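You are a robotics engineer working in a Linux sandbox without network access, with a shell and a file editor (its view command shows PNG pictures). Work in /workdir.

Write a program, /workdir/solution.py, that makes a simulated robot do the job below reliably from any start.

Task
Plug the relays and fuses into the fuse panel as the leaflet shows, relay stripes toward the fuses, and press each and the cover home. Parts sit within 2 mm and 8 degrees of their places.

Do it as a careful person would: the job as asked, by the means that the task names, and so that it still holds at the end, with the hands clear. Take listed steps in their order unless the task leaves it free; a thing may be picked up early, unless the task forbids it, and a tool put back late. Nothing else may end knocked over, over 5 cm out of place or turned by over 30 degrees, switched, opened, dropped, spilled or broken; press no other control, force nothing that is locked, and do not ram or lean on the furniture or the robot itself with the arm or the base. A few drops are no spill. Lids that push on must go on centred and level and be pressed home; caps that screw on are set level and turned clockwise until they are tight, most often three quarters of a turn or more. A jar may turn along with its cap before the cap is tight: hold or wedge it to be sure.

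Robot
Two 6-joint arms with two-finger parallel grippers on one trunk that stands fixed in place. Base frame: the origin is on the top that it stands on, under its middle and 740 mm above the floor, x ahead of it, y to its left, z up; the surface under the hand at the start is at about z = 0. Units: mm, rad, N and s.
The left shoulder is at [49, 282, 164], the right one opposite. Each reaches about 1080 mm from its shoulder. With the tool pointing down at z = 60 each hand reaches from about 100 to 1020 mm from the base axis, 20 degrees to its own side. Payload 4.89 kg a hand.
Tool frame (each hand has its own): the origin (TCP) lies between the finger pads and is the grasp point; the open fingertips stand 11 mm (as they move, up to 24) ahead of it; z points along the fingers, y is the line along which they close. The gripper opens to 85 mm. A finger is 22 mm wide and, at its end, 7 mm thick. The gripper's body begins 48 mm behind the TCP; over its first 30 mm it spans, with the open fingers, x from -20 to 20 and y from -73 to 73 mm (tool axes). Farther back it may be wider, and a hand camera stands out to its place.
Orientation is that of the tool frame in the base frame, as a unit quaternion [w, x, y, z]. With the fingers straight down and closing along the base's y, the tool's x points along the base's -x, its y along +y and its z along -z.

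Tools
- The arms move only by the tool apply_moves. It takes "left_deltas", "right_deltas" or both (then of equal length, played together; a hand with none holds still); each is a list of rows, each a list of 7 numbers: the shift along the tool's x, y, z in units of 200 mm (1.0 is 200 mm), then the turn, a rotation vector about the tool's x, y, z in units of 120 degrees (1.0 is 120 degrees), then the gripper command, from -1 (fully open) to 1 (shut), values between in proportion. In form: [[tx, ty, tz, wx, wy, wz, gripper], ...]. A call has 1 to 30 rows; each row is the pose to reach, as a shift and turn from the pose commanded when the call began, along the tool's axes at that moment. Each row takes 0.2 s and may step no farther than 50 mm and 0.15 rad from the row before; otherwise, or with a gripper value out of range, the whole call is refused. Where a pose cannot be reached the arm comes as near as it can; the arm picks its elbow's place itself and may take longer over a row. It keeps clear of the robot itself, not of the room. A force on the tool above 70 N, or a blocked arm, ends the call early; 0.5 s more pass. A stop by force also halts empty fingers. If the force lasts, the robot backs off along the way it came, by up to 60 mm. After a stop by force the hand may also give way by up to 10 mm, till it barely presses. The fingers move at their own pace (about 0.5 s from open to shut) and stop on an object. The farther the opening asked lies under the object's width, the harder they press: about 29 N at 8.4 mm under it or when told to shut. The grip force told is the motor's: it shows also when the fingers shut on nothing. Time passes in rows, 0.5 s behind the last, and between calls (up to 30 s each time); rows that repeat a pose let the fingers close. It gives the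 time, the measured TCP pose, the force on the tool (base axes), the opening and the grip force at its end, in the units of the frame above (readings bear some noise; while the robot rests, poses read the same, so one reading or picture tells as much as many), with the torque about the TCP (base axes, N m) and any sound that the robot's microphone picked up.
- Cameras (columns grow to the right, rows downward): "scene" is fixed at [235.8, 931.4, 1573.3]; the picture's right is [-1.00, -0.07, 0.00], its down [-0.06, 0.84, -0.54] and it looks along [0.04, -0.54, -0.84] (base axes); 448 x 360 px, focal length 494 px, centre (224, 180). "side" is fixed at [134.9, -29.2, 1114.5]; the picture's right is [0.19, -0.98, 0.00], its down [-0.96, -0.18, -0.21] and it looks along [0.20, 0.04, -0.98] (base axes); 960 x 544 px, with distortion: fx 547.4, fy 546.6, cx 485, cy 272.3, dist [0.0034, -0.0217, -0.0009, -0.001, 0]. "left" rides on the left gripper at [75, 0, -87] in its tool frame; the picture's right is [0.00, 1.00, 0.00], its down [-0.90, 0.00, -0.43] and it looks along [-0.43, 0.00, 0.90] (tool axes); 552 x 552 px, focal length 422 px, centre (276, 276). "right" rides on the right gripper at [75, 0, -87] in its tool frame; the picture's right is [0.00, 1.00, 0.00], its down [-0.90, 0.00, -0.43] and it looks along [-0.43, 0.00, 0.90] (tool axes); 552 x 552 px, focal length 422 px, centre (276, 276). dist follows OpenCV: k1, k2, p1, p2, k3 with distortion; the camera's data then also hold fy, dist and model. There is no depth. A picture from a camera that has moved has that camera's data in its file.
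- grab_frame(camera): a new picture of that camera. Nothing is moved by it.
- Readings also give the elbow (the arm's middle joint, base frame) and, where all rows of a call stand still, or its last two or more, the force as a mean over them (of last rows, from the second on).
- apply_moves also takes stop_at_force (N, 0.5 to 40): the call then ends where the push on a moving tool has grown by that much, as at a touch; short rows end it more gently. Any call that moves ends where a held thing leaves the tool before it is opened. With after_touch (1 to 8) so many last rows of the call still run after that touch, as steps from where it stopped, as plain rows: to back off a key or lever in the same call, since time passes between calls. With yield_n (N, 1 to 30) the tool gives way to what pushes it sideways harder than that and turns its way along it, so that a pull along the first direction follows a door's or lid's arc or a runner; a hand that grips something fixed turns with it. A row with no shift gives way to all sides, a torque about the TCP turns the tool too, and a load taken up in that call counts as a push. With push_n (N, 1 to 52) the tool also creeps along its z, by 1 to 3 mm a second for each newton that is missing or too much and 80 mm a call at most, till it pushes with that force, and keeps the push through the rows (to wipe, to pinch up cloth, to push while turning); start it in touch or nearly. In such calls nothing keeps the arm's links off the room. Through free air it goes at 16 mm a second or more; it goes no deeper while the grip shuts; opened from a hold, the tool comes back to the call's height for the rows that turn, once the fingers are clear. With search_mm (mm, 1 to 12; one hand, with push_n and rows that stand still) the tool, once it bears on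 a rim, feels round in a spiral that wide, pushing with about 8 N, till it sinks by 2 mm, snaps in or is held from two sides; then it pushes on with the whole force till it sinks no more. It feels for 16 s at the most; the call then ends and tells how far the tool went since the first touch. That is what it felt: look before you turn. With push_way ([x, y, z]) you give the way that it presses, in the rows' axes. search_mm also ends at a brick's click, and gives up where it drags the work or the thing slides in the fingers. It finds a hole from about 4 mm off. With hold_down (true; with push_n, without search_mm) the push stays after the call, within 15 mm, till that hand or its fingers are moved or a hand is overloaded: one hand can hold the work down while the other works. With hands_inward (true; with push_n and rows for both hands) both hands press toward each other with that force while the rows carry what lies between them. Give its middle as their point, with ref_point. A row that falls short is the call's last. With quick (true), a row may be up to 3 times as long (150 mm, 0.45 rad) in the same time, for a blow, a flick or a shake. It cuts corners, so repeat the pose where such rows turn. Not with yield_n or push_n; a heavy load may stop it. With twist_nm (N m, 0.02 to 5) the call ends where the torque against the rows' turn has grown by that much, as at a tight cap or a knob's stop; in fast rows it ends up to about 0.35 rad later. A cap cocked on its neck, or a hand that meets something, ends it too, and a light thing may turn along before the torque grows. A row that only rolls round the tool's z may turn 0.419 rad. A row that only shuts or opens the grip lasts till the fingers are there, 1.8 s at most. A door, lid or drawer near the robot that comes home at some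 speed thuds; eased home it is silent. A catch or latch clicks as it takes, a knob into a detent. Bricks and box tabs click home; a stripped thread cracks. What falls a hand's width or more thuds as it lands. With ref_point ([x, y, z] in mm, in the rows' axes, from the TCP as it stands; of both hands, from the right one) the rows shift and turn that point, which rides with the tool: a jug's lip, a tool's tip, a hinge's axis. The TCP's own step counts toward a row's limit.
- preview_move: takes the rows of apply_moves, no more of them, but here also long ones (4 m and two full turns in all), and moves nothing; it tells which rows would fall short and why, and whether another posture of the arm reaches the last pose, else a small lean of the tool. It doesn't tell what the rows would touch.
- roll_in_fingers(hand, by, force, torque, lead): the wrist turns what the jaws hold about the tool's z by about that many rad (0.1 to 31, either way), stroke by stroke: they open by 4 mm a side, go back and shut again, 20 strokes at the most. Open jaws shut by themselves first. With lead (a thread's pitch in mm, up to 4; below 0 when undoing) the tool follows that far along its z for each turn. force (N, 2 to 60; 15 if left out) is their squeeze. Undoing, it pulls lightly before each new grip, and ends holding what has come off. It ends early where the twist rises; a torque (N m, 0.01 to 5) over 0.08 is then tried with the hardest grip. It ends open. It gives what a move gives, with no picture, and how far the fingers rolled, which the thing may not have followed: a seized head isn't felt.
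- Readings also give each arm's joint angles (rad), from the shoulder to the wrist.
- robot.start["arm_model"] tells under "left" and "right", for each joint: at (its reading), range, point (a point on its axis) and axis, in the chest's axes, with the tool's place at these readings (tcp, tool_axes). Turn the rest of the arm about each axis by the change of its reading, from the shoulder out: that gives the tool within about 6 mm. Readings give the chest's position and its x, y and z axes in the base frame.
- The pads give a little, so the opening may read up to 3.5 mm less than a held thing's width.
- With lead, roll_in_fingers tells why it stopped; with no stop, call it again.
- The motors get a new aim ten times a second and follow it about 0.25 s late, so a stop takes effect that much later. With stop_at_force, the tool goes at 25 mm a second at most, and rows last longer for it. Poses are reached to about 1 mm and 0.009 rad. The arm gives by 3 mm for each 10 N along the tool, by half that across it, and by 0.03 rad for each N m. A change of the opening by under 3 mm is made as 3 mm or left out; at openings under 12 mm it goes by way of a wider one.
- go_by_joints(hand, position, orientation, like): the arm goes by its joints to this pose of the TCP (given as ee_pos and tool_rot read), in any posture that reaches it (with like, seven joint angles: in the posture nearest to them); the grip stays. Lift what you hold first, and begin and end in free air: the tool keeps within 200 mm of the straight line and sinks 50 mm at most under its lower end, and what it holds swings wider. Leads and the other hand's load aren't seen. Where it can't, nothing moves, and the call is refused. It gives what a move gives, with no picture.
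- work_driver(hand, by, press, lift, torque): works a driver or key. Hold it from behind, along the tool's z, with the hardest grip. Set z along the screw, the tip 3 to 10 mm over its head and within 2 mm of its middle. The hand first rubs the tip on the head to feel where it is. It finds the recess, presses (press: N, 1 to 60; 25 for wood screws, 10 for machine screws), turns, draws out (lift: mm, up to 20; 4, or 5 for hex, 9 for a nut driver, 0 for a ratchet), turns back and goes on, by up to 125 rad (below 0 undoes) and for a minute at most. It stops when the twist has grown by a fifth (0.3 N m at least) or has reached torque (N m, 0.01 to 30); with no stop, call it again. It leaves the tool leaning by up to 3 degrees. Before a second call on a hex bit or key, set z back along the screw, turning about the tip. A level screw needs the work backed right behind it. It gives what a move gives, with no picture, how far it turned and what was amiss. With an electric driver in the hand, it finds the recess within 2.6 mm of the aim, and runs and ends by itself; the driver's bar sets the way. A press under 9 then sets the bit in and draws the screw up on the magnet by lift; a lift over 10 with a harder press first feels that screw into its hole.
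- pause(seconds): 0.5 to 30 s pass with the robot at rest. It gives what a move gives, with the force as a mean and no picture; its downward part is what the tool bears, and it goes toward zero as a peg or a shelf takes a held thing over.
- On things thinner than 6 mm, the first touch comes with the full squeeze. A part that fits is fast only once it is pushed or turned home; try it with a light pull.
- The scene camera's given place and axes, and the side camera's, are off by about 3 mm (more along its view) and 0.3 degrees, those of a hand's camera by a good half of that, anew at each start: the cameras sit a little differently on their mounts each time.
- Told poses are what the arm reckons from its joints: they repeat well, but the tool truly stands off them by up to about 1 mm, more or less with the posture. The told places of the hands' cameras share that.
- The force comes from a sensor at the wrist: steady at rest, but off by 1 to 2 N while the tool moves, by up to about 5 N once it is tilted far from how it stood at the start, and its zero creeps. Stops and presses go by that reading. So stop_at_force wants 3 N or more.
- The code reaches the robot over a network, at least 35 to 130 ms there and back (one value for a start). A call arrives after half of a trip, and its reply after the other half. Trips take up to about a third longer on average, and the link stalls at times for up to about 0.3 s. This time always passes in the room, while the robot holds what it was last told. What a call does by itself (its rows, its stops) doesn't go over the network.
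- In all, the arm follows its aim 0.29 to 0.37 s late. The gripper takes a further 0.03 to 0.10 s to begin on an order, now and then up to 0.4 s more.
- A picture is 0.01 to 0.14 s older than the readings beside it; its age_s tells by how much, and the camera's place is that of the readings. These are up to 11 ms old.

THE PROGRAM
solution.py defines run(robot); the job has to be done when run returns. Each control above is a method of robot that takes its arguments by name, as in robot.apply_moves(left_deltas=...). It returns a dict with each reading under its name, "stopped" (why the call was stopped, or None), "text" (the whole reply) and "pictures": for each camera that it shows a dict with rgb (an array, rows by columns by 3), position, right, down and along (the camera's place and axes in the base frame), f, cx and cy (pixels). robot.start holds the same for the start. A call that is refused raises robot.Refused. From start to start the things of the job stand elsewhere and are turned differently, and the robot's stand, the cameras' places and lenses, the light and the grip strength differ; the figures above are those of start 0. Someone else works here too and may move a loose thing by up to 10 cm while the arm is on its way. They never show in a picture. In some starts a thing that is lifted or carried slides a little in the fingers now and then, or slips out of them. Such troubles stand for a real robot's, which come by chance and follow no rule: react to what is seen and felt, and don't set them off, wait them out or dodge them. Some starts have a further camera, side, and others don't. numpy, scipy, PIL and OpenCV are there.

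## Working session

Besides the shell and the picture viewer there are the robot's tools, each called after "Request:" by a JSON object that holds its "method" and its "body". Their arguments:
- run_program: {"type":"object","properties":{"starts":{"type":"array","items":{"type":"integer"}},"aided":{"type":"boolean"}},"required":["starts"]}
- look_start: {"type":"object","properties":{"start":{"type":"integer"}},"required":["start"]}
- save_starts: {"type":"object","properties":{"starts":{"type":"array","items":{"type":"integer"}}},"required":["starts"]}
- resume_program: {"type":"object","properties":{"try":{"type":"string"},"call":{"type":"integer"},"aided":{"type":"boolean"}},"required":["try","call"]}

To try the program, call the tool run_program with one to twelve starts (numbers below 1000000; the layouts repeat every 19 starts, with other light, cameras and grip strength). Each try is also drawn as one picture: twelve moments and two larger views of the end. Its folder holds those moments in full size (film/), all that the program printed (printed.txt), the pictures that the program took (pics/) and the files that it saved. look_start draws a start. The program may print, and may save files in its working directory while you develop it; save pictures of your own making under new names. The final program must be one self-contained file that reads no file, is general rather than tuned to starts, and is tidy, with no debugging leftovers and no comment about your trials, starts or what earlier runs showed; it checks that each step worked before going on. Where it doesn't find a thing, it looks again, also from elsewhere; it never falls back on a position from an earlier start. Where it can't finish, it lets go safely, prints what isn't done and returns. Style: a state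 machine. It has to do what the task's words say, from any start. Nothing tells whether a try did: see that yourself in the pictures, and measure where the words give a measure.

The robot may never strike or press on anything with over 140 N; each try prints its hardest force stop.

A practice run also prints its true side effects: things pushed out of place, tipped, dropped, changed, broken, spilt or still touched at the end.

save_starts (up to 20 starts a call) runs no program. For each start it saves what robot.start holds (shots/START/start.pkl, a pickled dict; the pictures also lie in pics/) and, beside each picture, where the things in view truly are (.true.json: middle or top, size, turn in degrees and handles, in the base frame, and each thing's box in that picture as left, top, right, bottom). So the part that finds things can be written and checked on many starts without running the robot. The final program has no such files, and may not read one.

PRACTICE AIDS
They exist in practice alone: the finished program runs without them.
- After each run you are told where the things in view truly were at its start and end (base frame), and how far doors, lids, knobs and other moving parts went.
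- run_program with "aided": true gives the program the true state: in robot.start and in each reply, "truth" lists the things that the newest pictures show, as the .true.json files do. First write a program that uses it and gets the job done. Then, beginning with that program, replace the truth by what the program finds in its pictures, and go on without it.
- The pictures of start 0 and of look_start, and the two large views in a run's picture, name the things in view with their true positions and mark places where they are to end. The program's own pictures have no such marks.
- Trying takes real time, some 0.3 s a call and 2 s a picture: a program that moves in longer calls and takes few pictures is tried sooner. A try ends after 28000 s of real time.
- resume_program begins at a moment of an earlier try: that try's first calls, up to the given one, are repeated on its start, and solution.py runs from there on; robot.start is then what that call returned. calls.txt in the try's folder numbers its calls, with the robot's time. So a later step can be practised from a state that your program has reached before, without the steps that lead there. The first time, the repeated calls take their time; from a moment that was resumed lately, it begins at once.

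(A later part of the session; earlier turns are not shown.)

Request:
{"method": "run_program", "body": {"starts": [251,252,260,261,262,263,264,265,266,267,269,274], "aided": true}}

```text
start 251: the program ran to its end; ended at 2354 s after 1140 calls; force stops 0; side effects: none; picture: runs/045_start251/film.png
truly, at the start (base frame, mm): black relay middle [185.0, 358.0, 14.0], turned -3.0 degrees; blue relay middle [166.0, -3.0, 14.0], turned -4.0 degrees; black relay middle [361.0, 240.0, 14.0], turned 128.0 degrees; white relay middle [212.0, 99.0, 14.0], turned 105.0 degrees; blue relay middle [177.0, 307.0, 14.0], turned 98.0 degrees; green fuse middle [177.0, -277.0, 4.0], turned 136.0 degrees; yellow fuse middle [527.0, -327.0, 4.0], turned -130.0 degrees; red fuse middle [327.0, -503.0, 4.0], turned -147.0 degrees; green fuse middle [183.0, -454.0, 4.0], turned 64.0 degrees; orange fuse middle [368.0, -101.0, 4.0], turned -64.0 degrees; blue fuse middle [437.0, -267.0, 4.0], turned 75.0 degrees; yellow fuse middle [458.0, -413.0, 4.0], turned 81.0 degrees; orange fuse middle [373.0, -286.0, 4.0], turned -32.0 degrees; fuse cover middle [400.0, 62.0, 14.0], turned 80.0 degrees; leaflet middle [590.0, -49.0, 133.0], turned -92.0 degrees; relay block middle [270.0, 225.0, 11.0], turned -90.0 degrees
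truly, at the end (base frame, mm): black relay middle [304.0, -60.0, 34.0], turned -90.0 degrees; blue relay middle [304.0, -12.0, 34.0], turned -90.0 degrees; black relay middle [304.0, 36.0, 34.0], turned -90.0 degrees; white relay middle [304.0, -108.0, 34.0], turned -90.0 degrees; blue relay middle [304.0, -156.0, 34.0], turned -90.0 degrees; green fuse middle [240.0, 35.0, 31.0], turned 90.0 degrees; yellow fuse middle [240.0, 8.0, 31.0], turned -90.0 degrees; red fuse middle [240.0, -19.0, 31.0], turned -90.0 degrees; green fuse middle [240.0, -46.0, 31.0], turned 90.0 degrees; orange fuse middle [240.0, -154.0, 31.0], turned 90.0 degrees; blue fuse middle [240.0, -100.0, 31.0], turned 90.0 degrees; yellow fuse middle [240.0, -127.0, 31.0], turned 90.0 degrees; orange fuse middle [240.0, -73.0, 31.0], turned 90.0 degrees; fuse cover middle [240.0, -60.0, 40.0], turned -90.0 degrees
All parts and the cover are pressed home.
S lFlip lip lip lFlFlip lFlip lFlip lip lDlFlFlip llDlDlDlDllFlip lFlip lFlip lFlip lip C lcP  t2354 r1244 m293

start 252: the program ran to its end; ended at 2344 s after 1131 calls; force stops 0; side effects: none; picture: runs/045_start252/film.png
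truly, at the start (base frame, mm): black relay middle [305.0, 187.0, 14.0], turned 75.0 degrees; blue relay middle [257.0, 45.0, 14.0], turned -153.0 degrees; black relay middle [107.0, 226.0, 14.0], turned 171.0 degrees; white relay middle [94.0, 170.0, 14.0], turned -20.0 degrees; blue relay middle [217.0, 291.0, 14.0], turned -134.0 degrees; green fuse middle [282.0, -530.0, 4.0], turned -178.0 degrees; yellow fuse middle [267.0, -266.0, 4.0], turned 83.0 degrees; red fuse middle [67.0, -71.0, 4.0], turned -138.0 degrees; orange fuse middle [331.0, -378.0, 4.0], turned 5.0 degrees; blue fuse middle [381.0, -308.0, 4.0], turned 22.0 degrees; yellow fuse middle [305.0, -46.0, 4.0], turned 171.0 degrees; orange fuse middle [394.0, -459.0, 4.0], turned 161.0 degrees; fuse cover middle [355.0, -110.0, 14.0], turned -90.0 degrees; leaflet middle [539.0, -110.0, 133.0], turned -90.0 degrees; fuse block middle [220.0, -385.0, 11.0], turned -90.0 degrees; relay block middle [220.0, 175.0, 11.0], turned -90.0 degrees
truly, at the end (base frame, mm): black relay middle [254.0, -14.0, 34.0], turned -90.0 degrees; blue relay middle [254.0, -206.0, 34.0], turned -90.0 degrees; black relay middle [254.0, -110.0, 34.0], turned -90.0 degrees; white relay middle [254.0, -158.0, 34.0], turned -90.0 degrees; blue relay middle [254.0, -62.0, 34.0], turned -90.0 degrees; green fuse middle [190.0, -96.0, 31.0], turned 90.0 degrees; yellow fuse middle [190.0, -177.0, 31.0], turned 90.0 degrees; red fuse middle [190.0, -69.0, 31.0], turned 90.0 degrees; green fuse middle [190.0, -15.0, 31.0], turned -90.0 degrees; orange fuse middle [190.0, -123.0, 31.0], turned 90.0 degrees; blue fuse middle [190.0, -150.0, 31.0], turned 90.0 degrees; yellow fuse middle [190.0, -42.0, 31.0], turned -90.0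 degrees; orange fuse middle [190.0, -204.0, 31.0], turned 90.0 degrees; fuse cover middle [190.0, -110.0, 40.0], turned -90.0 degrees
All parts and the cover are pressed home.
S lFlip lFlip lFlFlip lDlFlip lllFlip lFlip lFlip lFlip lip lFlip lFlFlFlip lDlDlFlip lFlFlip C lcP  t2344 r1383 m285

start 260: the program ran to its end; ended at 1767 s after 942 calls; force stops 0; side effects: none; picture: runs/045_start260/film.png
truly, at the start (base frame, mm): black relay middle [241.0, 229.0, 14.0], turned -177.0 degrees; blue relay middle [428.0, 575.0, 14.0], turned 121.0 degrees; black relay middle [271.0, 366.0, 14.0], turned 36.0 degrees; white relay middle [471.0, 358.0, 29.0], turned 141.0 degrees; blue relay middle [259.0, 146.0, 14.0], turned -94.0 degrees; green fuse middle [215.0, -15.0, 4.0], turned 98.0 degrees; yellow fuse middle [483.0, -196.0, 4.0], turned 2.0 degrees; red fuse middle [212.0, 90.0, 4.0], turned 72.0 degrees; green fuse middle [314.0, -20.0, 4.0], turned -175.0 degrees; orange fuse middle [515.0, -21.0, 4.0], turned 138.0 degrees; blue fuse middle [477.0, -144.0, 4.0], turned -55.0 degrees; yellow fuse middle [456.0, 83.0, 4.0], turned 160.0 degrees; orange fuse middle [449.0, -264.0, 4.0], turned 51.0 degrees; fuse cover middle [528.0, 174.0, 14.0], turned -79.0 degrees; relay block middle [473.0, 421.0, 11.0], turned -118.0 degrees; leaflet middle [695.0, 80.0, 133.0], turned -91.0 degrees
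truly, at the end (base frame, mm): black relay middle [404.0, 140.0, 34.0], turned -90.0 degrees; blue relay middle [404.0, 188.0, 34.0], turned -90.0 degrees; black relay middle [404.0, 236.0, 34.0], turned -90.0 degrees; white relay middle [404.0, 92.0, 34.0], turned -90.0 degrees; blue relay middle [404.0, 44.0, 34.0], turned -90.0 degrees; green fuse middle [340.0, 153.0, 31.0], turned -90.0 degrees; yellow fuse middle [340.0, 72.0, 31.0], turned -90.0 degrees; red fuse middle [340.0, 180.0, 31.0], turned -90.0 degrees; green fuse middle [340.0, 234.0, 31.0], turned -90.0 degrees; orange fuse middle [340.0, 126.0, 31.0], turned -90.0 degrees; blue fuse middle [340.0, 99.0, 31.0], turned -90.0 degrees; yellow fuse middle [340.0, 207.0, 31.0], turned -90.0 degrees; orange fuse middle [340.0, 45.0, 31.0], turned -90.0 degrees; fuse cover middle [340.0, 140.0, 40.0], turned -90.0 degrees
All parts and the cover are pressed home.
S lip lFlllFlip lip lip lip lip lSlFlip lFlip lFlip lip lip lip lFlip C lcP  t1767 r1060 m348

start 261: the program ran to its end; ended at 2504 s after 1335 calls; force stops 0; side effects: none; picture: runs/045_start261/film.png
truly, at the start (base frame, mm): black relay middle [255.0, 393.0, 14.0], turned 4.0 degrees; blue relay middle [417.0, 353.0, 14.0], turned -138.0 degrees; black relay middle [193.0, -87.0, 14.0], turned 108.0 degrees; white relay middle [361.0, 418.0, 14.0], turned -132.0 degrees; blue relay middle [225.0, 212.0, 14.0], turned 166.0 degrees; green fuse middle [122.0, -291.0, 4.0], turned -10.0 degrees; yellow fuse middle [447.0, -202.0, 4.0], turned 92.0 degrees; red fuse middle [270.0, -170.0, 4.0], turned -34.0 degrees; green fuse middle [251.0, -438.0, 4.0], turned 122.0 degrees; orange fuse middle [72.0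, -120.0, 4.0], turned 28.0 degrees; blue fuse middle [437.0, -142.0, 4.0], turned 1.0 degrees; yellow fuse middle [191.0, -320.0, 4.0], turned -134.0 degrees; orange fuse middle [484.0, -391.0, 4.0], turned 167.0 degrees; fuse cover middle [443.0, 14.0, 14.0], turned 85.0 degrees; leaflet middle [630.0, -21.0, 133.0], turned -92.0 degrees; fuse block middle [320.0, -285.0, 11.0], turned -90.0 degrees
truly, at the end (base frame, mm): black relay middle [354.0, 86.0, 34.0], turned -90.0 degrees; blue relay middle [354.0, 38.0, 34.0], turned -89.0 degrees; black relay middle [354.0, -10.0, 34.0], turned -91.0 degrees; white relay middle [354.0, -58.0, 34.0], turned -90.0 degrees; blue relay middle [354.0, -106.0, 34.0], turned -90.0 degrees; green fuse middle [290.0, 85.0, 31.0], turned 90.0 degrees; yellow fuse middle [290.0, 58.0, 31.0], turned -90.0 degrees; red fuse middle [290.0, 30.0, 31.0], turned -90.0 degrees; green fuse middle [290.0, 4.0, 31.0], turned 90.0 degrees; orange fuse middle [290.0, -104.0, 31.0], turned -90.0 degrees; blue fuse middle [290.0, -50.0, 31.0], turned 90.0 degrees; yellow fuse middle [290.0, -77.0, 31.0], turned 90.0 degrees; orange fuse middle [290.0, -23.0, 31.0], turned 90.0 degrees; fuse cover middle [290.0, -10.0, 40.0], turned -90.0 degrees
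All parts and the cover are pressed home.
S lFlFlip lip lSKlip lFlip lFlip lip lip lDlFlip lip lFlFlip lFlFlSlFlip lDlFlSlFlip lFlFlFlip C lcP  t2504 r1286 m397

start 262: the program ran to its end; ended at 1655 s after 868 calls; force stops 0; side effects: none; picture: runs/045_start262/film.png
truly, at the start (base frame, mm): black relay middle [468.0, 268.0, 14.0], turned 127.0 degrees; blue relay middle [426.0, 389.0, 14.0], turned 99.0 degrees; black relay middle [222.0, 107.0, 14.0], turned -7.0 degrees; white relay middle [294.0, 408.0, 14.0], turned 132.0 degrees; blue relay middle [502.0, 174.0, 14.0], turned -135.0 degrees; green fuse middle [493.0, -156.0, 4.0], turned -125.0 degrees; yellow fuse middle [281.0, -455.0, 4.0], turned -16.0 degrees; red fuse middle [426.0, -207.0, 4.0], turned 153.0 degrees; green fuse middle [475.0, -436.0, 4.0], turned 52.0 degrees; orange fuse middle [200.0, -155.0, 4.0], turned -143.0 degrees; blue fuse middle [374.0, -425.0, 4.0], turned 67.0 degrees; yellow fuse middle [336.0, -188.0, 4.0], turned 5.0 degrees; orange fuse middle [498.0, -241.0, 4.0], turned 105.0 degrees; fuse cover middle [410.0, -32.0, 14.0], turned 87.0 degrees; leaflet middle [639.0, -10.0, 133.0], turned -90.0 degrees; relay block middle [320.0, 275.0, 11.0], turned -90.0 degrees
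truly, at the end (base frame, mm): black relay middle [354.0, 86.0, 34.0], turned -90.0 degrees; blue relay middle [354.0, 38.0, 34.0], turned -91.0 degrees; black relay middle [354.0, -10.0, 34.0], turned -90.0 degrees; white relay middle [354.0, -58.0, 34.0], turned -90.0 degrees; blue relay middle [354.0, -106.0, 34.0], turned -90.0 degrees; green fuse middle [290.0, 4.0, 31.0], turned 90.0 degrees; yellow fuse middle [290.0, -77.0, 31.0], turned 90.0 degrees; red fuse middle [290.0, 31.0, 31.0], turned -90.0 degrees; green fuse middle [290.0, 85.0, 31.0], turned 90.0 degrees; orange fuse middle [290.0, -104.0, 31.0], turned 90.0 degrees; blue fuse middle [290.0, -50.0, 31.0], turned 90.0 degrees; yellow fuse middle [290.0, 58.0, 31.0], turned -90.0 degrees; orange fuse middle [290.0, -23.0, 31.0], turned -90.0 degrees; fuse cover middle [290.0, -10.0, 40.0], turned -90.0 degrees
All parts and the cover are pressed home.
S lFlip lip lip lFlip llFlip lDlFlip lFlip lip lFlip lip lFlip lip lip C lDlcP  t1654 r958 m287

start 263: the program ran to its end; ended at 1448 s after 763 calls; force stops 0; side effects: none; picture: runs/045_start263/film.png
truly, at the start (base frame, mm): black relay middle [252.0, 68.0, 14.0], turned -150.0 degrees; blue relay middle [359.0, 120.0, 14.0], turned -7.0 degrees; black relay middle [293.0, 366.0, 14.0], turned -69.0 degrees; white relay middle [351.0, 366.0, 14.0], turned -53.0 degrees; blue relay middle [467.0, 199.0, 14.0], turned 14.0 degrees; green fuse middle [508.0, -372.0, 4.0], turned 99.0 degrees; yellow fuse middle [521.0, -303.0, 4.0], turned 52.0 degrees; red fuse middle [530.0, -242.0, 4.0], turned 24.0 degrees; green fuse middle [206.0, -131.0, 4.0], turned 113.0 degrees; orange fuse middle [205.0, -367.0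, 4.0], turned 167.0 degrees; blue fuse middle [423.0, -242.0, 4.0], turned -11.0 degrees; yellow fuse middle [234.0, -224.0, 4.0], turned 125.0 degrees; orange fuse middle [175.0, -255.0, 4.0], turned 107.0 degrees; fuse cover middle [502.0, -4.0, 14.0], turned -79.0 degrees; leaflet middle [688.0, -88.0, 133.0], turned -87.0 degrees; fuse block middle [370.0, -335.0, 11.0], turned -90.0 degrees
truly, at the end (base frame, mm): black relay middle [404.0, -60.0, 34.0], turned -89.0 degrees; blue relay middle [404.0, -156.0, 34.0], turned -89.0 degrees; black relay middle [404.0, 36.0, 34.0], turned -90.0 degrees; white relay middle [404.0, -108.0, 34.0], turned -90.0 degrees; blue relay middle [404.0, -12.0, 34.0], turned -90.0 degrees; green fuse middle [340.0, 35.0, 31.0], turned 90.0 degrees; yellow fuse middle [340.0, 8.0, 31.0], turned 90.0 degrees; red fuse middle [340.0, -19.0, 31.0], turned -90.0 degrees; green fuse middle [340.0, -46.0, 31.0], turned 90.0 degrees; orange fuse middle [340.0, -73.0, 31.0], turned -90.0 degrees; blue fuse middle [340.0, -100.0, 31.0], turned 90.0 degrees; yellow fuse middle [340.0, -127.0, 31.0], turned 90.0 degrees; orange fuse middle [340.0, -154.0, 31.0], turned 90.0 degrees; fuse cover middle [340.0, -60.0, 40.0], turned -90.0 degrees
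All parts and the cover are pressed home.
S lip lip lip lDlip lip lip lip lip lip lip lFlip lip lDlFlip C lcP  t1448 r831 m287

start 264: the program ran to its end; ended at 1894 s after 977 calls; force stops 0; side effects: none; picture: runs/045_start264/film.png
truly, at the start (base frame, mm): black relay middle [397.0, 357.0, 14.0], turned -23.0 degrees; blue relay middle [451.0, 177.0, 14.0], turned -101.0 degrees; black relay middle [248.0, 260.0, 14.0], turned 140.0 degrees; white relay middle [295.0, 152.0, 14.0], turned 89.0 degrees; blue relay middle [461.0, 299.0, 14.0], turned 37.0 degrees; green fuse middle [537.0, -336.0, 4.0], turned 48.0 degrees; yellow fuse middle [201.0, -93.0, 4.0], turned 25.0 degrees; red fuse middle [188.0, -250.0, 4.0], turned 118.0 degrees; green fuse middle [486.0, -234.0, 4.0], turned 170.0 degrees; orange fuse middle [219.0, -342.0, 4.0], turned 126.0 degrees; blue fuse middle [518.0, -153.0, 4.0], turned 10.0 degrees; yellow fuse middle [543.0, -390.0, 4.0], turned -2.0 degrees; orange fuse middle [269.0, -234.0, 4.0], turned 159.0 degrees; fuse cover middle [482.0, -1.0, 14.0], turned 103.0 degrees; fuse block middle [370.0, -335.0, 11.0], turned -90.0 degrees; leaflet middle [689.0, -60.0, 133.0], turned -90.0 degrees
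truly, at the end (base frame, mm): black relay middle [404.0, 36.0, 34.0], turned -89.0 degrees; blue relay middle [404.0, -12.0, 34.0], turned -90.0 degrees; black relay middle [404.0, -60.0, 34.0], turned -90.0 degrees; white relay middle [404.0, -108.0, 34.0], turned -90.0 degrees; blue relay middle [404.0, -156.0, 34.0], turned -90.0 degrees; green fuse middle [340.0, -46.0, 31.0], turned -90.0 degrees; yellow fuse middle [340.0, -127.0, 31.0], turned 90.0 degrees; red fuse middle [340.0, -19.0, 31.0], turned -90.0 degrees; green fuse middle [340.0, 35.0, 31.0], turned 90.0 degrees; orange fuse middle [340.0, -73.0, 31.0], turned -90.0 degrees; blue fuse middle [340.0, -100.0, 31.0], turned 90.0 degrees; yellow fuse middle [340.0, 8.0, 31.0], turned 90.0 degrees; orange fuse middle [340.0, -154.0, 31.0], turned 90.0 degrees; fuse cover middle [340.0, -60.0, 40.0], turned -90.0 degrees
All parts and the cover are pressed home.
S lDlip llSlFlip lip lip lFlip lip lFlip lFlip lip lip lip lFlip lFlip C lcP cP  t1894 r1071 m340

start 265: the program ran to its end; ended at 1923 s after 1052 calls; force stops 0; side effects: none; picture: runs/045_start265/film.png
truly, at the start (base frame, mm): black relay middle [465.0, 361.0, 14.0], turned -99.0 degrees; blue relay middle [253.0, 129.0, 14.0], turned 113.0 degrees; black relay middle [381.0, 192.0, 20.0], turned 62.0 degrees; white relay middle [280.0, 278.0, 14.0], turned -75.0 degrees; blue relay middle [272.0, 184.0, 14.0], turned 13.0 degrees; green fuse middle [220.0, 26.0, 4.0], turned -164.0 degrees; yellow fuse middle [222.0, -348.0, 4.0], turned 46.0 degrees; red fuse middle [312.0, -345.0, 4.0], turned 41.0 degrees; green fuse middle [217.0, -232.0, 4.0], turned 5.0 degrees; orange fuse middle [454.0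, -362.0, 4.0], turned 119.0 degrees; blue fuse middle [523.0, -326.0, 4.0], turned 160.0 degrees; yellow fuse middle [507.0, -266.0, 4.0], turned 4.0 degrees; orange fuse middle [226.0, -49.0, 4.0], turned 15.0 degrees; fuse cover middle [498.0, 107.0, 14.0], turned -106.0 degrees; leaflet middle [669.0, -16.0, 133.0], turned -90.0 degrees; fuse block middle [370.0, -235.0, 11.0], turned -90.0 degrees
truly, at the end (base frame, mm): black relay middle [404.0, 136.0, 34.0], turned -90.0 degrees; blue relay middle [404.0, -56.0, 34.0], turned -90.0 degrees; black relay middle [404.0, 40.0, 34.0], turned -90.0 degrees; white relay middle [404.0, -8.0, 34.0], turned -90.0 degrees; blue relay middle [404.0, 88.0, 34.0], turned -90.0 degrees; green fuse middle [340.0, 54.0, 31.0], turned 90.0 degrees; yellow fuse middle [340.0, -27.0, 31.0], turned 90.0 degrees; red fuse middle [340.0, 81.0, 31.0], turned 90.0 degrees; green fuse middle [340.0, 135.0, 31.0], turned -90.0 degrees; orange fuse middle [340.0, -54.0, 31.0], turned -90.0 degrees; blue fuse middle [340.0, 0.0, 31.0], turned -90.0 degrees; yellow fuse middle [340.0, 108.0, 31.0], turned -90.0 degrees; orange fuse middle [340.0, 27.0, 31.0], turned -90.0 degrees; fuse cover middle [340.0, 40.0, 40.0], turned -90.0 degrees
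All parts and the cover are pressed home.
S lip lSKlFlip lFlip lip lDlip lip lFlip lSlFlip lip lSlDlip lip lFlip lip C lcP  t1923 r1145 m378

start 266: the program ran to its end; ended at 1505 s after 818 calls; force stops 0; side effects: none; picture: runs/045_start266/film.png
truly, at the start (base frame, mm): black relay middle [465.0, 181.0, 14.0], turned -152.0 degrees; blue relay middle [427.0, 326.0, 14.0], turned 172.0 degrees; black relay middle [245.0, -14.0, 14.0], turned -23.0 degrees; white relay middle [342.0, 341.0, 14.0], turned -77.0 degrees; blue relay middle [450.0, -43.0, 14.0], turned -96.0 degrees; green fuse middle [578.0, -408.0, 4.0], turned 40.0 degrees; yellow fuse middle [463.0, -305.0, 4.0], turned 83.0 degrees; red fuse middle [490.0, -213.0, 4.0], turned 171.0 degrees; green fuse middle [228.0, -402.0, 4.0], turned 140.0 degrees; orange fuse middle [276.0, -193.0, 4.0], turned 7.0 degrees; blue fuse middle [286.0, -268.0, 4.0], turned -105.0 degrees; yellow fuse middle [467.0, -435.0, 4.0], turned -102.0 degrees; orange fuse middle [234.0, -111.0, 4.0], turned -159.0 degrees; fuse cover middle [514.0, -44.0, 14.0], turned -90.0 degrees; leaflet middle [665.0, -2.0, 133.0], turned -89.0 degrees; relay block middle [344.0, 224.0, 11.0], turned -91.0 degrees
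truly, at the end (base frame, mm): black relay middle [404.0, 36.0, 34.0], turned -89.0 degrees; blue relay middle [404.0, -12.0, 34.0], turned -90.0 degrees; black relay middle [404.0, -60.0, 34.0], turned -90.0 degrees; white relay middle [404.0, -108.0, 34.0], turned -90.0 degrees; blue relay middle [404.0, -156.0, 34.0], turned -90.0 degrees; green fuse middle [340.0, -46.0, 31.0], turned -90.0 degrees; yellow fuse middle [340.0, 8.0, 31.0], turned 90.0 degrees; red fuse middle [340.0, -19.0, 31.0], turned -90.0 degrees; green fuse middle [340.0, 35.0, 31.0], turned 90.0 degrees; orange fuse middle [340.0, -154.0, 31.0], turned 90.0 degrees; blue fuse middle [340.0, -100.0, 31.0], turned 90.0 degrees; yellow fuse middle [340.0, -127.0, 31.0], turned 90.0 degrees; orange fuse middle [340.0, -73.0, 31.0], turned -90.0 degrees; fuse cover middle [340.0, -60.0, 40.0], turned -90.0 degrees
All parts and the cover are pressed home.
S lip lip lFlip lDlip lip lip lip lip lip lFlip lFlip lFlip lDlFlip C lcP  t1505 r898 m286

start 267: the program ran to its end; ended at 1669 s after 887 calls; force stops 0; side effects: none; picture: runs/045_start267/film.png
truly, at the start (base frame, mm): black relay middle [207.0, 418.0, 14.0], turned -123.0 degrees; blue relay middle [286.0, 144.0, 14.0], turned 81.0 degrees; black relay middle [231.0, 472.0, 14.0], turned 30.0 degrees; white relay middle [356.0, 355.0, 14.0], turned -75.0 degrees; blue relay middle [484.0, 424.0, 14.0], turned 12.0 degrees; green fuse middle [231.0, 118.0, 4.0], turned 175.0 degrees; yellow fuse middle [517.0, -25.0, 4.0], turned -106.0 degrees; red fuse middle [180.0, -243.0, 4.0], turned -134.0 degrees; green fuse middle [226.0, -46.0, 4.0], turned -102.0 degrees; orange fuse middle [410.0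, -398.0, 4.0], turned 171.0 degrees; blue fuse middle [234.0, 5.0, 4.0], turned -90.0 degrees; yellow fuse middle [531.0, -108.0, 4.0], turned -160.0 degrees; fuse cover middle [514.0, 130.0, 14.0], turned -99.0 degrees; leaflet middle [678.0, 2.0, 133.0], turned -89.0 degrees; fuse block middle [370.0, -235.0, 11.0], turned -90.0 degrees; relay block middle [263.0, 359.0, 11.0], turned -117.0 degrees
truly, at the end (base frame, mm): black relay middle [404.0, 40.0, 34.0], turned -90.0 degrees; blue relay middle [404.0, 88.0, 34.0], turned -90.0 degrees; black relay middle [404.0, 136.0, 34.0], turned -90.0 degrees; white relay middle [404.0, -8.0, 34.0], turned -90.0 degrees; blue relay middle [404.0, -56.0, 34.0], turned -90.0 degrees; green fuse middle [340.0, 135.0, 31.0], turned -90.0 degrees; yellow fuse middle [340.0, -27.0, 31.0], turned 90.0 degrees; red fuse middle [340.0, 81.0, 31.0], turned 90.0 degrees; green fuse middle [340.0, 54.0, 31.0], turned 90.0 degrees; orange fuse middle [340.0, 27.0, 31.0], turned -90.0 degrees; blue fuse middle [340.0, 0.0, 31.0], turned 90.0 degrees; yellow fuse middle [340.0, 108.0, 31.0], turned -90.0 degrees; orange fuse middle [340.0, -54.0, 31.0], turned -90.0 degrees; fuse cover middle [340.0, 40.0, 40.0], turned -90.0 degrees
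All parts and the cover are pressed home.
S lDlFlip lDlFlip lDlFlip lip lip lFlip llip lFlip lip lFlip lFlip lip lip C lcP  t1669 r960 m289

start 269: the program ran to its end; ended at 1926 s after 964 calls; force stops 0; side effects: none; picture: runs/045_start269/film.png
truly, at the start (base frame, mm): black relay middle [203.0, 181.0, 14.0], turned -166.0 degrees; blue relay middle [214.0, -8.0, 14.0], turned -39.0 degrees; black relay middle [217.0, 103.0, 14.0], turned -93.0 degrees; white relay middle [378.0, 315.0, 14.0], turned 151.0 degrees; blue relay middle [352.0, 35.0, 19.0], turned 6.0 degrees; green fuse middle [196.0, -100.0, 4.0], turned -175.0 degrees; yellow fuse middle [214.0, -275.0, 4.0], turned -165.0 degrees; red fuse middle [434.0, -407.0, 4.0], turned 9.0 degrees; green fuse middle [175.0, -363.0, 4.0], turned 138.0 degrees; orange fuse middle [461.0, -319.0, 4.0], turned -19.0 degrees; blue fuse middle [496.0, -398.0, 4.0], turned -47.0 degrees; yellow fuse middle [383.0, -260.0, 4.0], turned -34.0 degrees; orange fuse middle [500.0, -179.0, 4.0], turned -28.0 degrees; fuse cover middle [449.0, -21.0, 14.0], turned 99.0 degrees; leaflet middle [639.0, -110.0, 133.0], turned -90.0 degrees; relay block middle [320.0, 175.0, 11.0], turned -90.0 degrees
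truly, at the end (base frame, mm): black relay middle [354.0, -110.0, 34.0], turned -90.0 degrees; blue relay middle [354.0, -62.0, 34.0], turned -89.0 degrees; black relay middle [354.0, -14.0, 34.0], turned -90.0 degrees; white relay middle [354.0, -158.0, 34.0], turned -90.0 degrees; blue relay middle [354.0, -206.0, 34.0], turned -90.0 degrees; green fuse middle [290.0, -97.0, 31.0], turned 90.0 degrees; yellow fuse middle [290.0, -178.0, 31.0], turned 90.0 degrees; red fuse middle [290.0, -70.0, 31.0], turned 90.0 degrees; green fuse middle [290.0, -16.0, 31.0], turned 90.0 degrees; orange fuse middle [290.0, -123.0, 31.0], turned 90.0 degrees; blue fuse middle [290.0, -151.0, 31.0], turned 90.0 degrees; yellow fuse middle [290.0, -42.0, 31.0], turned 90.0 degrees; orange fuse middle [290.0, -205.0, 31.0], turned 90.0 degrees; fuse cover middle [290.0, -110.0, 40.0], turned -90.0 degrees
All parts and the cover are pressed home.
S lip lFlip lip lFlip lFlip lFlip lFlip lDlFlFlFlip lip lFlip lFlip lFlip lip C lcP  t1926 r1061 m287

start 274: the program ran to its end; ended at 1906 s after 994 calls; force stops 1, the hardest at 70 N; side effects: none; picture: runs/045_start274/film.png
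truly, at the start (base frame, mm): black relay middle [186.0, 370.0, 14.0], turned 26.0 degrees; blue relay middle [337.0, 95.0, 14.0], turned -36.0 degrees; black relay middle [104.0, 314.0, 14.0], turned -117.0 degrees; white relay middle [91.0, -22.0, 14.0], turned 46.0 degrees; blue relay middle [353.0, 208.0, 14.0], turned -60.0 degrees; green fuse middle [378.0, -366.0, 4.0], turned -122.0 degrees; yellow fuse middle [218.0, -234.0, 4.0], turned -85.0 degrees; green fuse middle [395.0, -258.0, 4.0], turned 79.0 degrees; orange fuse middle [86.0, -193.0, 4.0], turned 38.0 degrees; blue fuse middle [234.0, -513.0, 4.0], turned -34.0 degrees; yellow fuse middle [316.0, -304.0, 4.0], turned -59.0 degrees; orange fuse middle [299.0, -145.0, 4.0], turned -102.0 degrees; fuse cover middle [370.0, -63.0, 14.0], turned 84.0 degrees; leaflet middle [539.0, -60.0, 133.0], turned -90.0 degrees
truly, at the end (base frame, mm): black relay middle [254.0, 36.0, 34.0], turned -90.0 degrees; blue relay middle [254.0, -156.0, 34.0], turned -90.0 degrees; black relay middle [254.0, -60.0, 34.0], turned -90.0 degrees; white relay middle [254.0, -108.0, 34.0], turned -90.0 degrees; blue relay middle [254.0, -12.0, 34.0], turned -90.0 degrees; green fuse middle [190.0, 34.0, 31.0], turned 90.0 degrees; yellow fuse middle [190.0, -128.0, 31.0], turned 90.0 degrees; green fuse middle [190.0, -47.0, 31.0], turned 90.0 degrees; orange fuse middle [190.0, -154.0, 31.0], turned 90.0 degrees; blue fuse middle [190.0, -101.0, 31.0], turned 90.0 degrees; yellow fuse middle [190.0, 7.0, 31.0], turned -90.0 degrees; orange fuse middle [190.0, -74.0, 31.0], turned 90.0 degrees; fuse cover middle [190.0, -60.0, 40.0], turned -90.0 degrees
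All parts and the cover are pressed home.
S lip lFlFlip lip lFlip lFlFlip lFlip lFlip lFlip lip lDlDlFlip lFlip lFlip lFlip C lcP  t1906 r1145 m286
```

View /workdir/runs/045_start274/film.png

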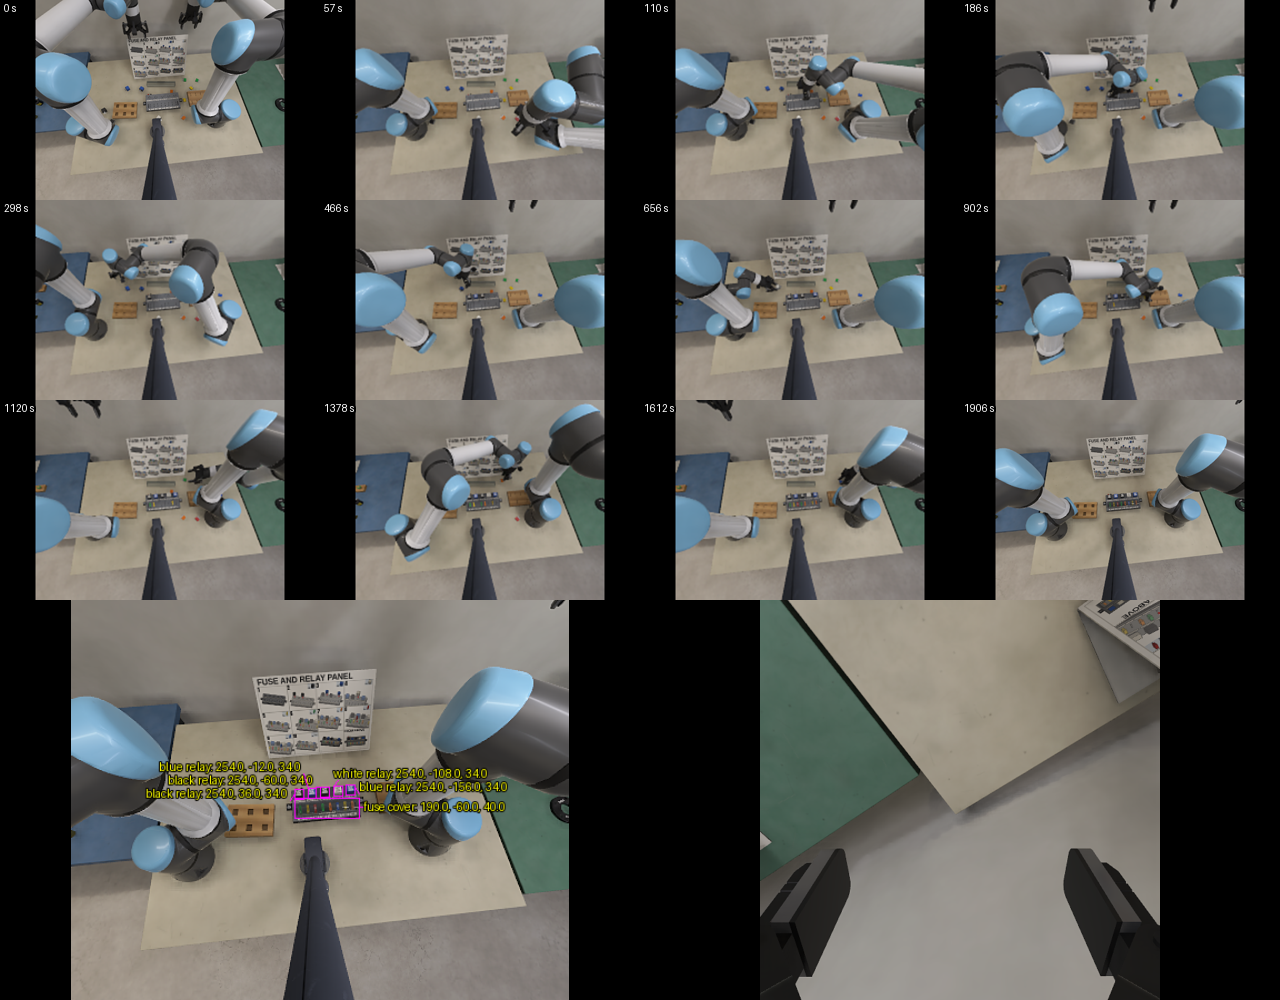

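```bash
cd /workdir && cat build.sh && wc -l src/*.py && ./build.sh && wc -l solution.py && awk 'length>120' solution.py | head; python3 - <<'E'
import ast,re,collections
src=open('/workdir/solution.py').read()
t=ast.parse(src)
names=collections.Counter()
for n in ast.walk(t):
    if isinstance(n,ast.Name): names[n.id]+= isinstance(n.ctx,ast.Load)
    elif isinstance(n,ast.Attribute): names[n.attr]+= isinstance(n.ctx,ast.Load)
defs=[]
for n in ast.walk(t):
    if isinstance(n,(ast.FunctionDef,ast.ClassDef)): defs.append(n.name)
    if isinstance(n,ast.Attribute) and isinstance(n.ctx,ast.Store): defs.append(n.attr)
for n in t.body:
    if isinstance(n,ast.Assign):
        for x in n.targets:
            for y in ast.walk(x):
                if isinstance(y,ast.Name): defs.append(y.id)
    if isinstance(n,(ast.Import,ast.ImportFrom)):
        for a in n.names: defs.append((a.asname or a.name).split('.')[0])
print('unused:',sorted({d for d in defs if names[d]==0 and not d.startswith('__')}))
# unused locals / args
for f in ast.walk(t):
    if isinstance(f,ast.FunctionDef):
        st={x.id for x in ast.walk(f) if isinstance(x,ast.Name) and isinstance(x.ctx,ast.Store)}|{a.arg for a in f.args.args}
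        ld={x.id for x in ast.walk(f) if isinstance(x,ast.Name) and isinstance(x.ctx,ast.Load)}
        u=st-ld-{'_','self'}
        if u: print(f.name,u)
print([l for l in src.splitlines() if re.search(r'\b(open\(|truth|trial|debug|imwrite|pickle|TODO)',l)])
E
```

```text
#!/bin/bash
# usage: build.sh [extra dev files]  -> solution.py
cd /workdir
cat src/[a-z]_*.py "$@" > solution.py
python3 -c "import ast;ast.parse(open('/workdir/solution.py').read())"
   143 src/a_geometry.py
   101 src/b_things.py
   247 src/c_body.py
    93 src/d_arm.py
   198 src/e_picture.py
   162 src/f_fit.py
   360 src/g_find.py
   297 src/h_plan.py
   137 src/i_rig.py
   533 src/j_job.py
  2271 total
2271 solution.py
unused: ['approach', 'carry', 'check_parts', 'find_panel', 'finish', 'locate', 'lower_cover', 'note_panel', 'pick', 'plan', 'plug_in', 'press_cover', 'press_part', 'recover', 'search_panel', 'set_down', 'survey']
sight {'row'}
[]
```

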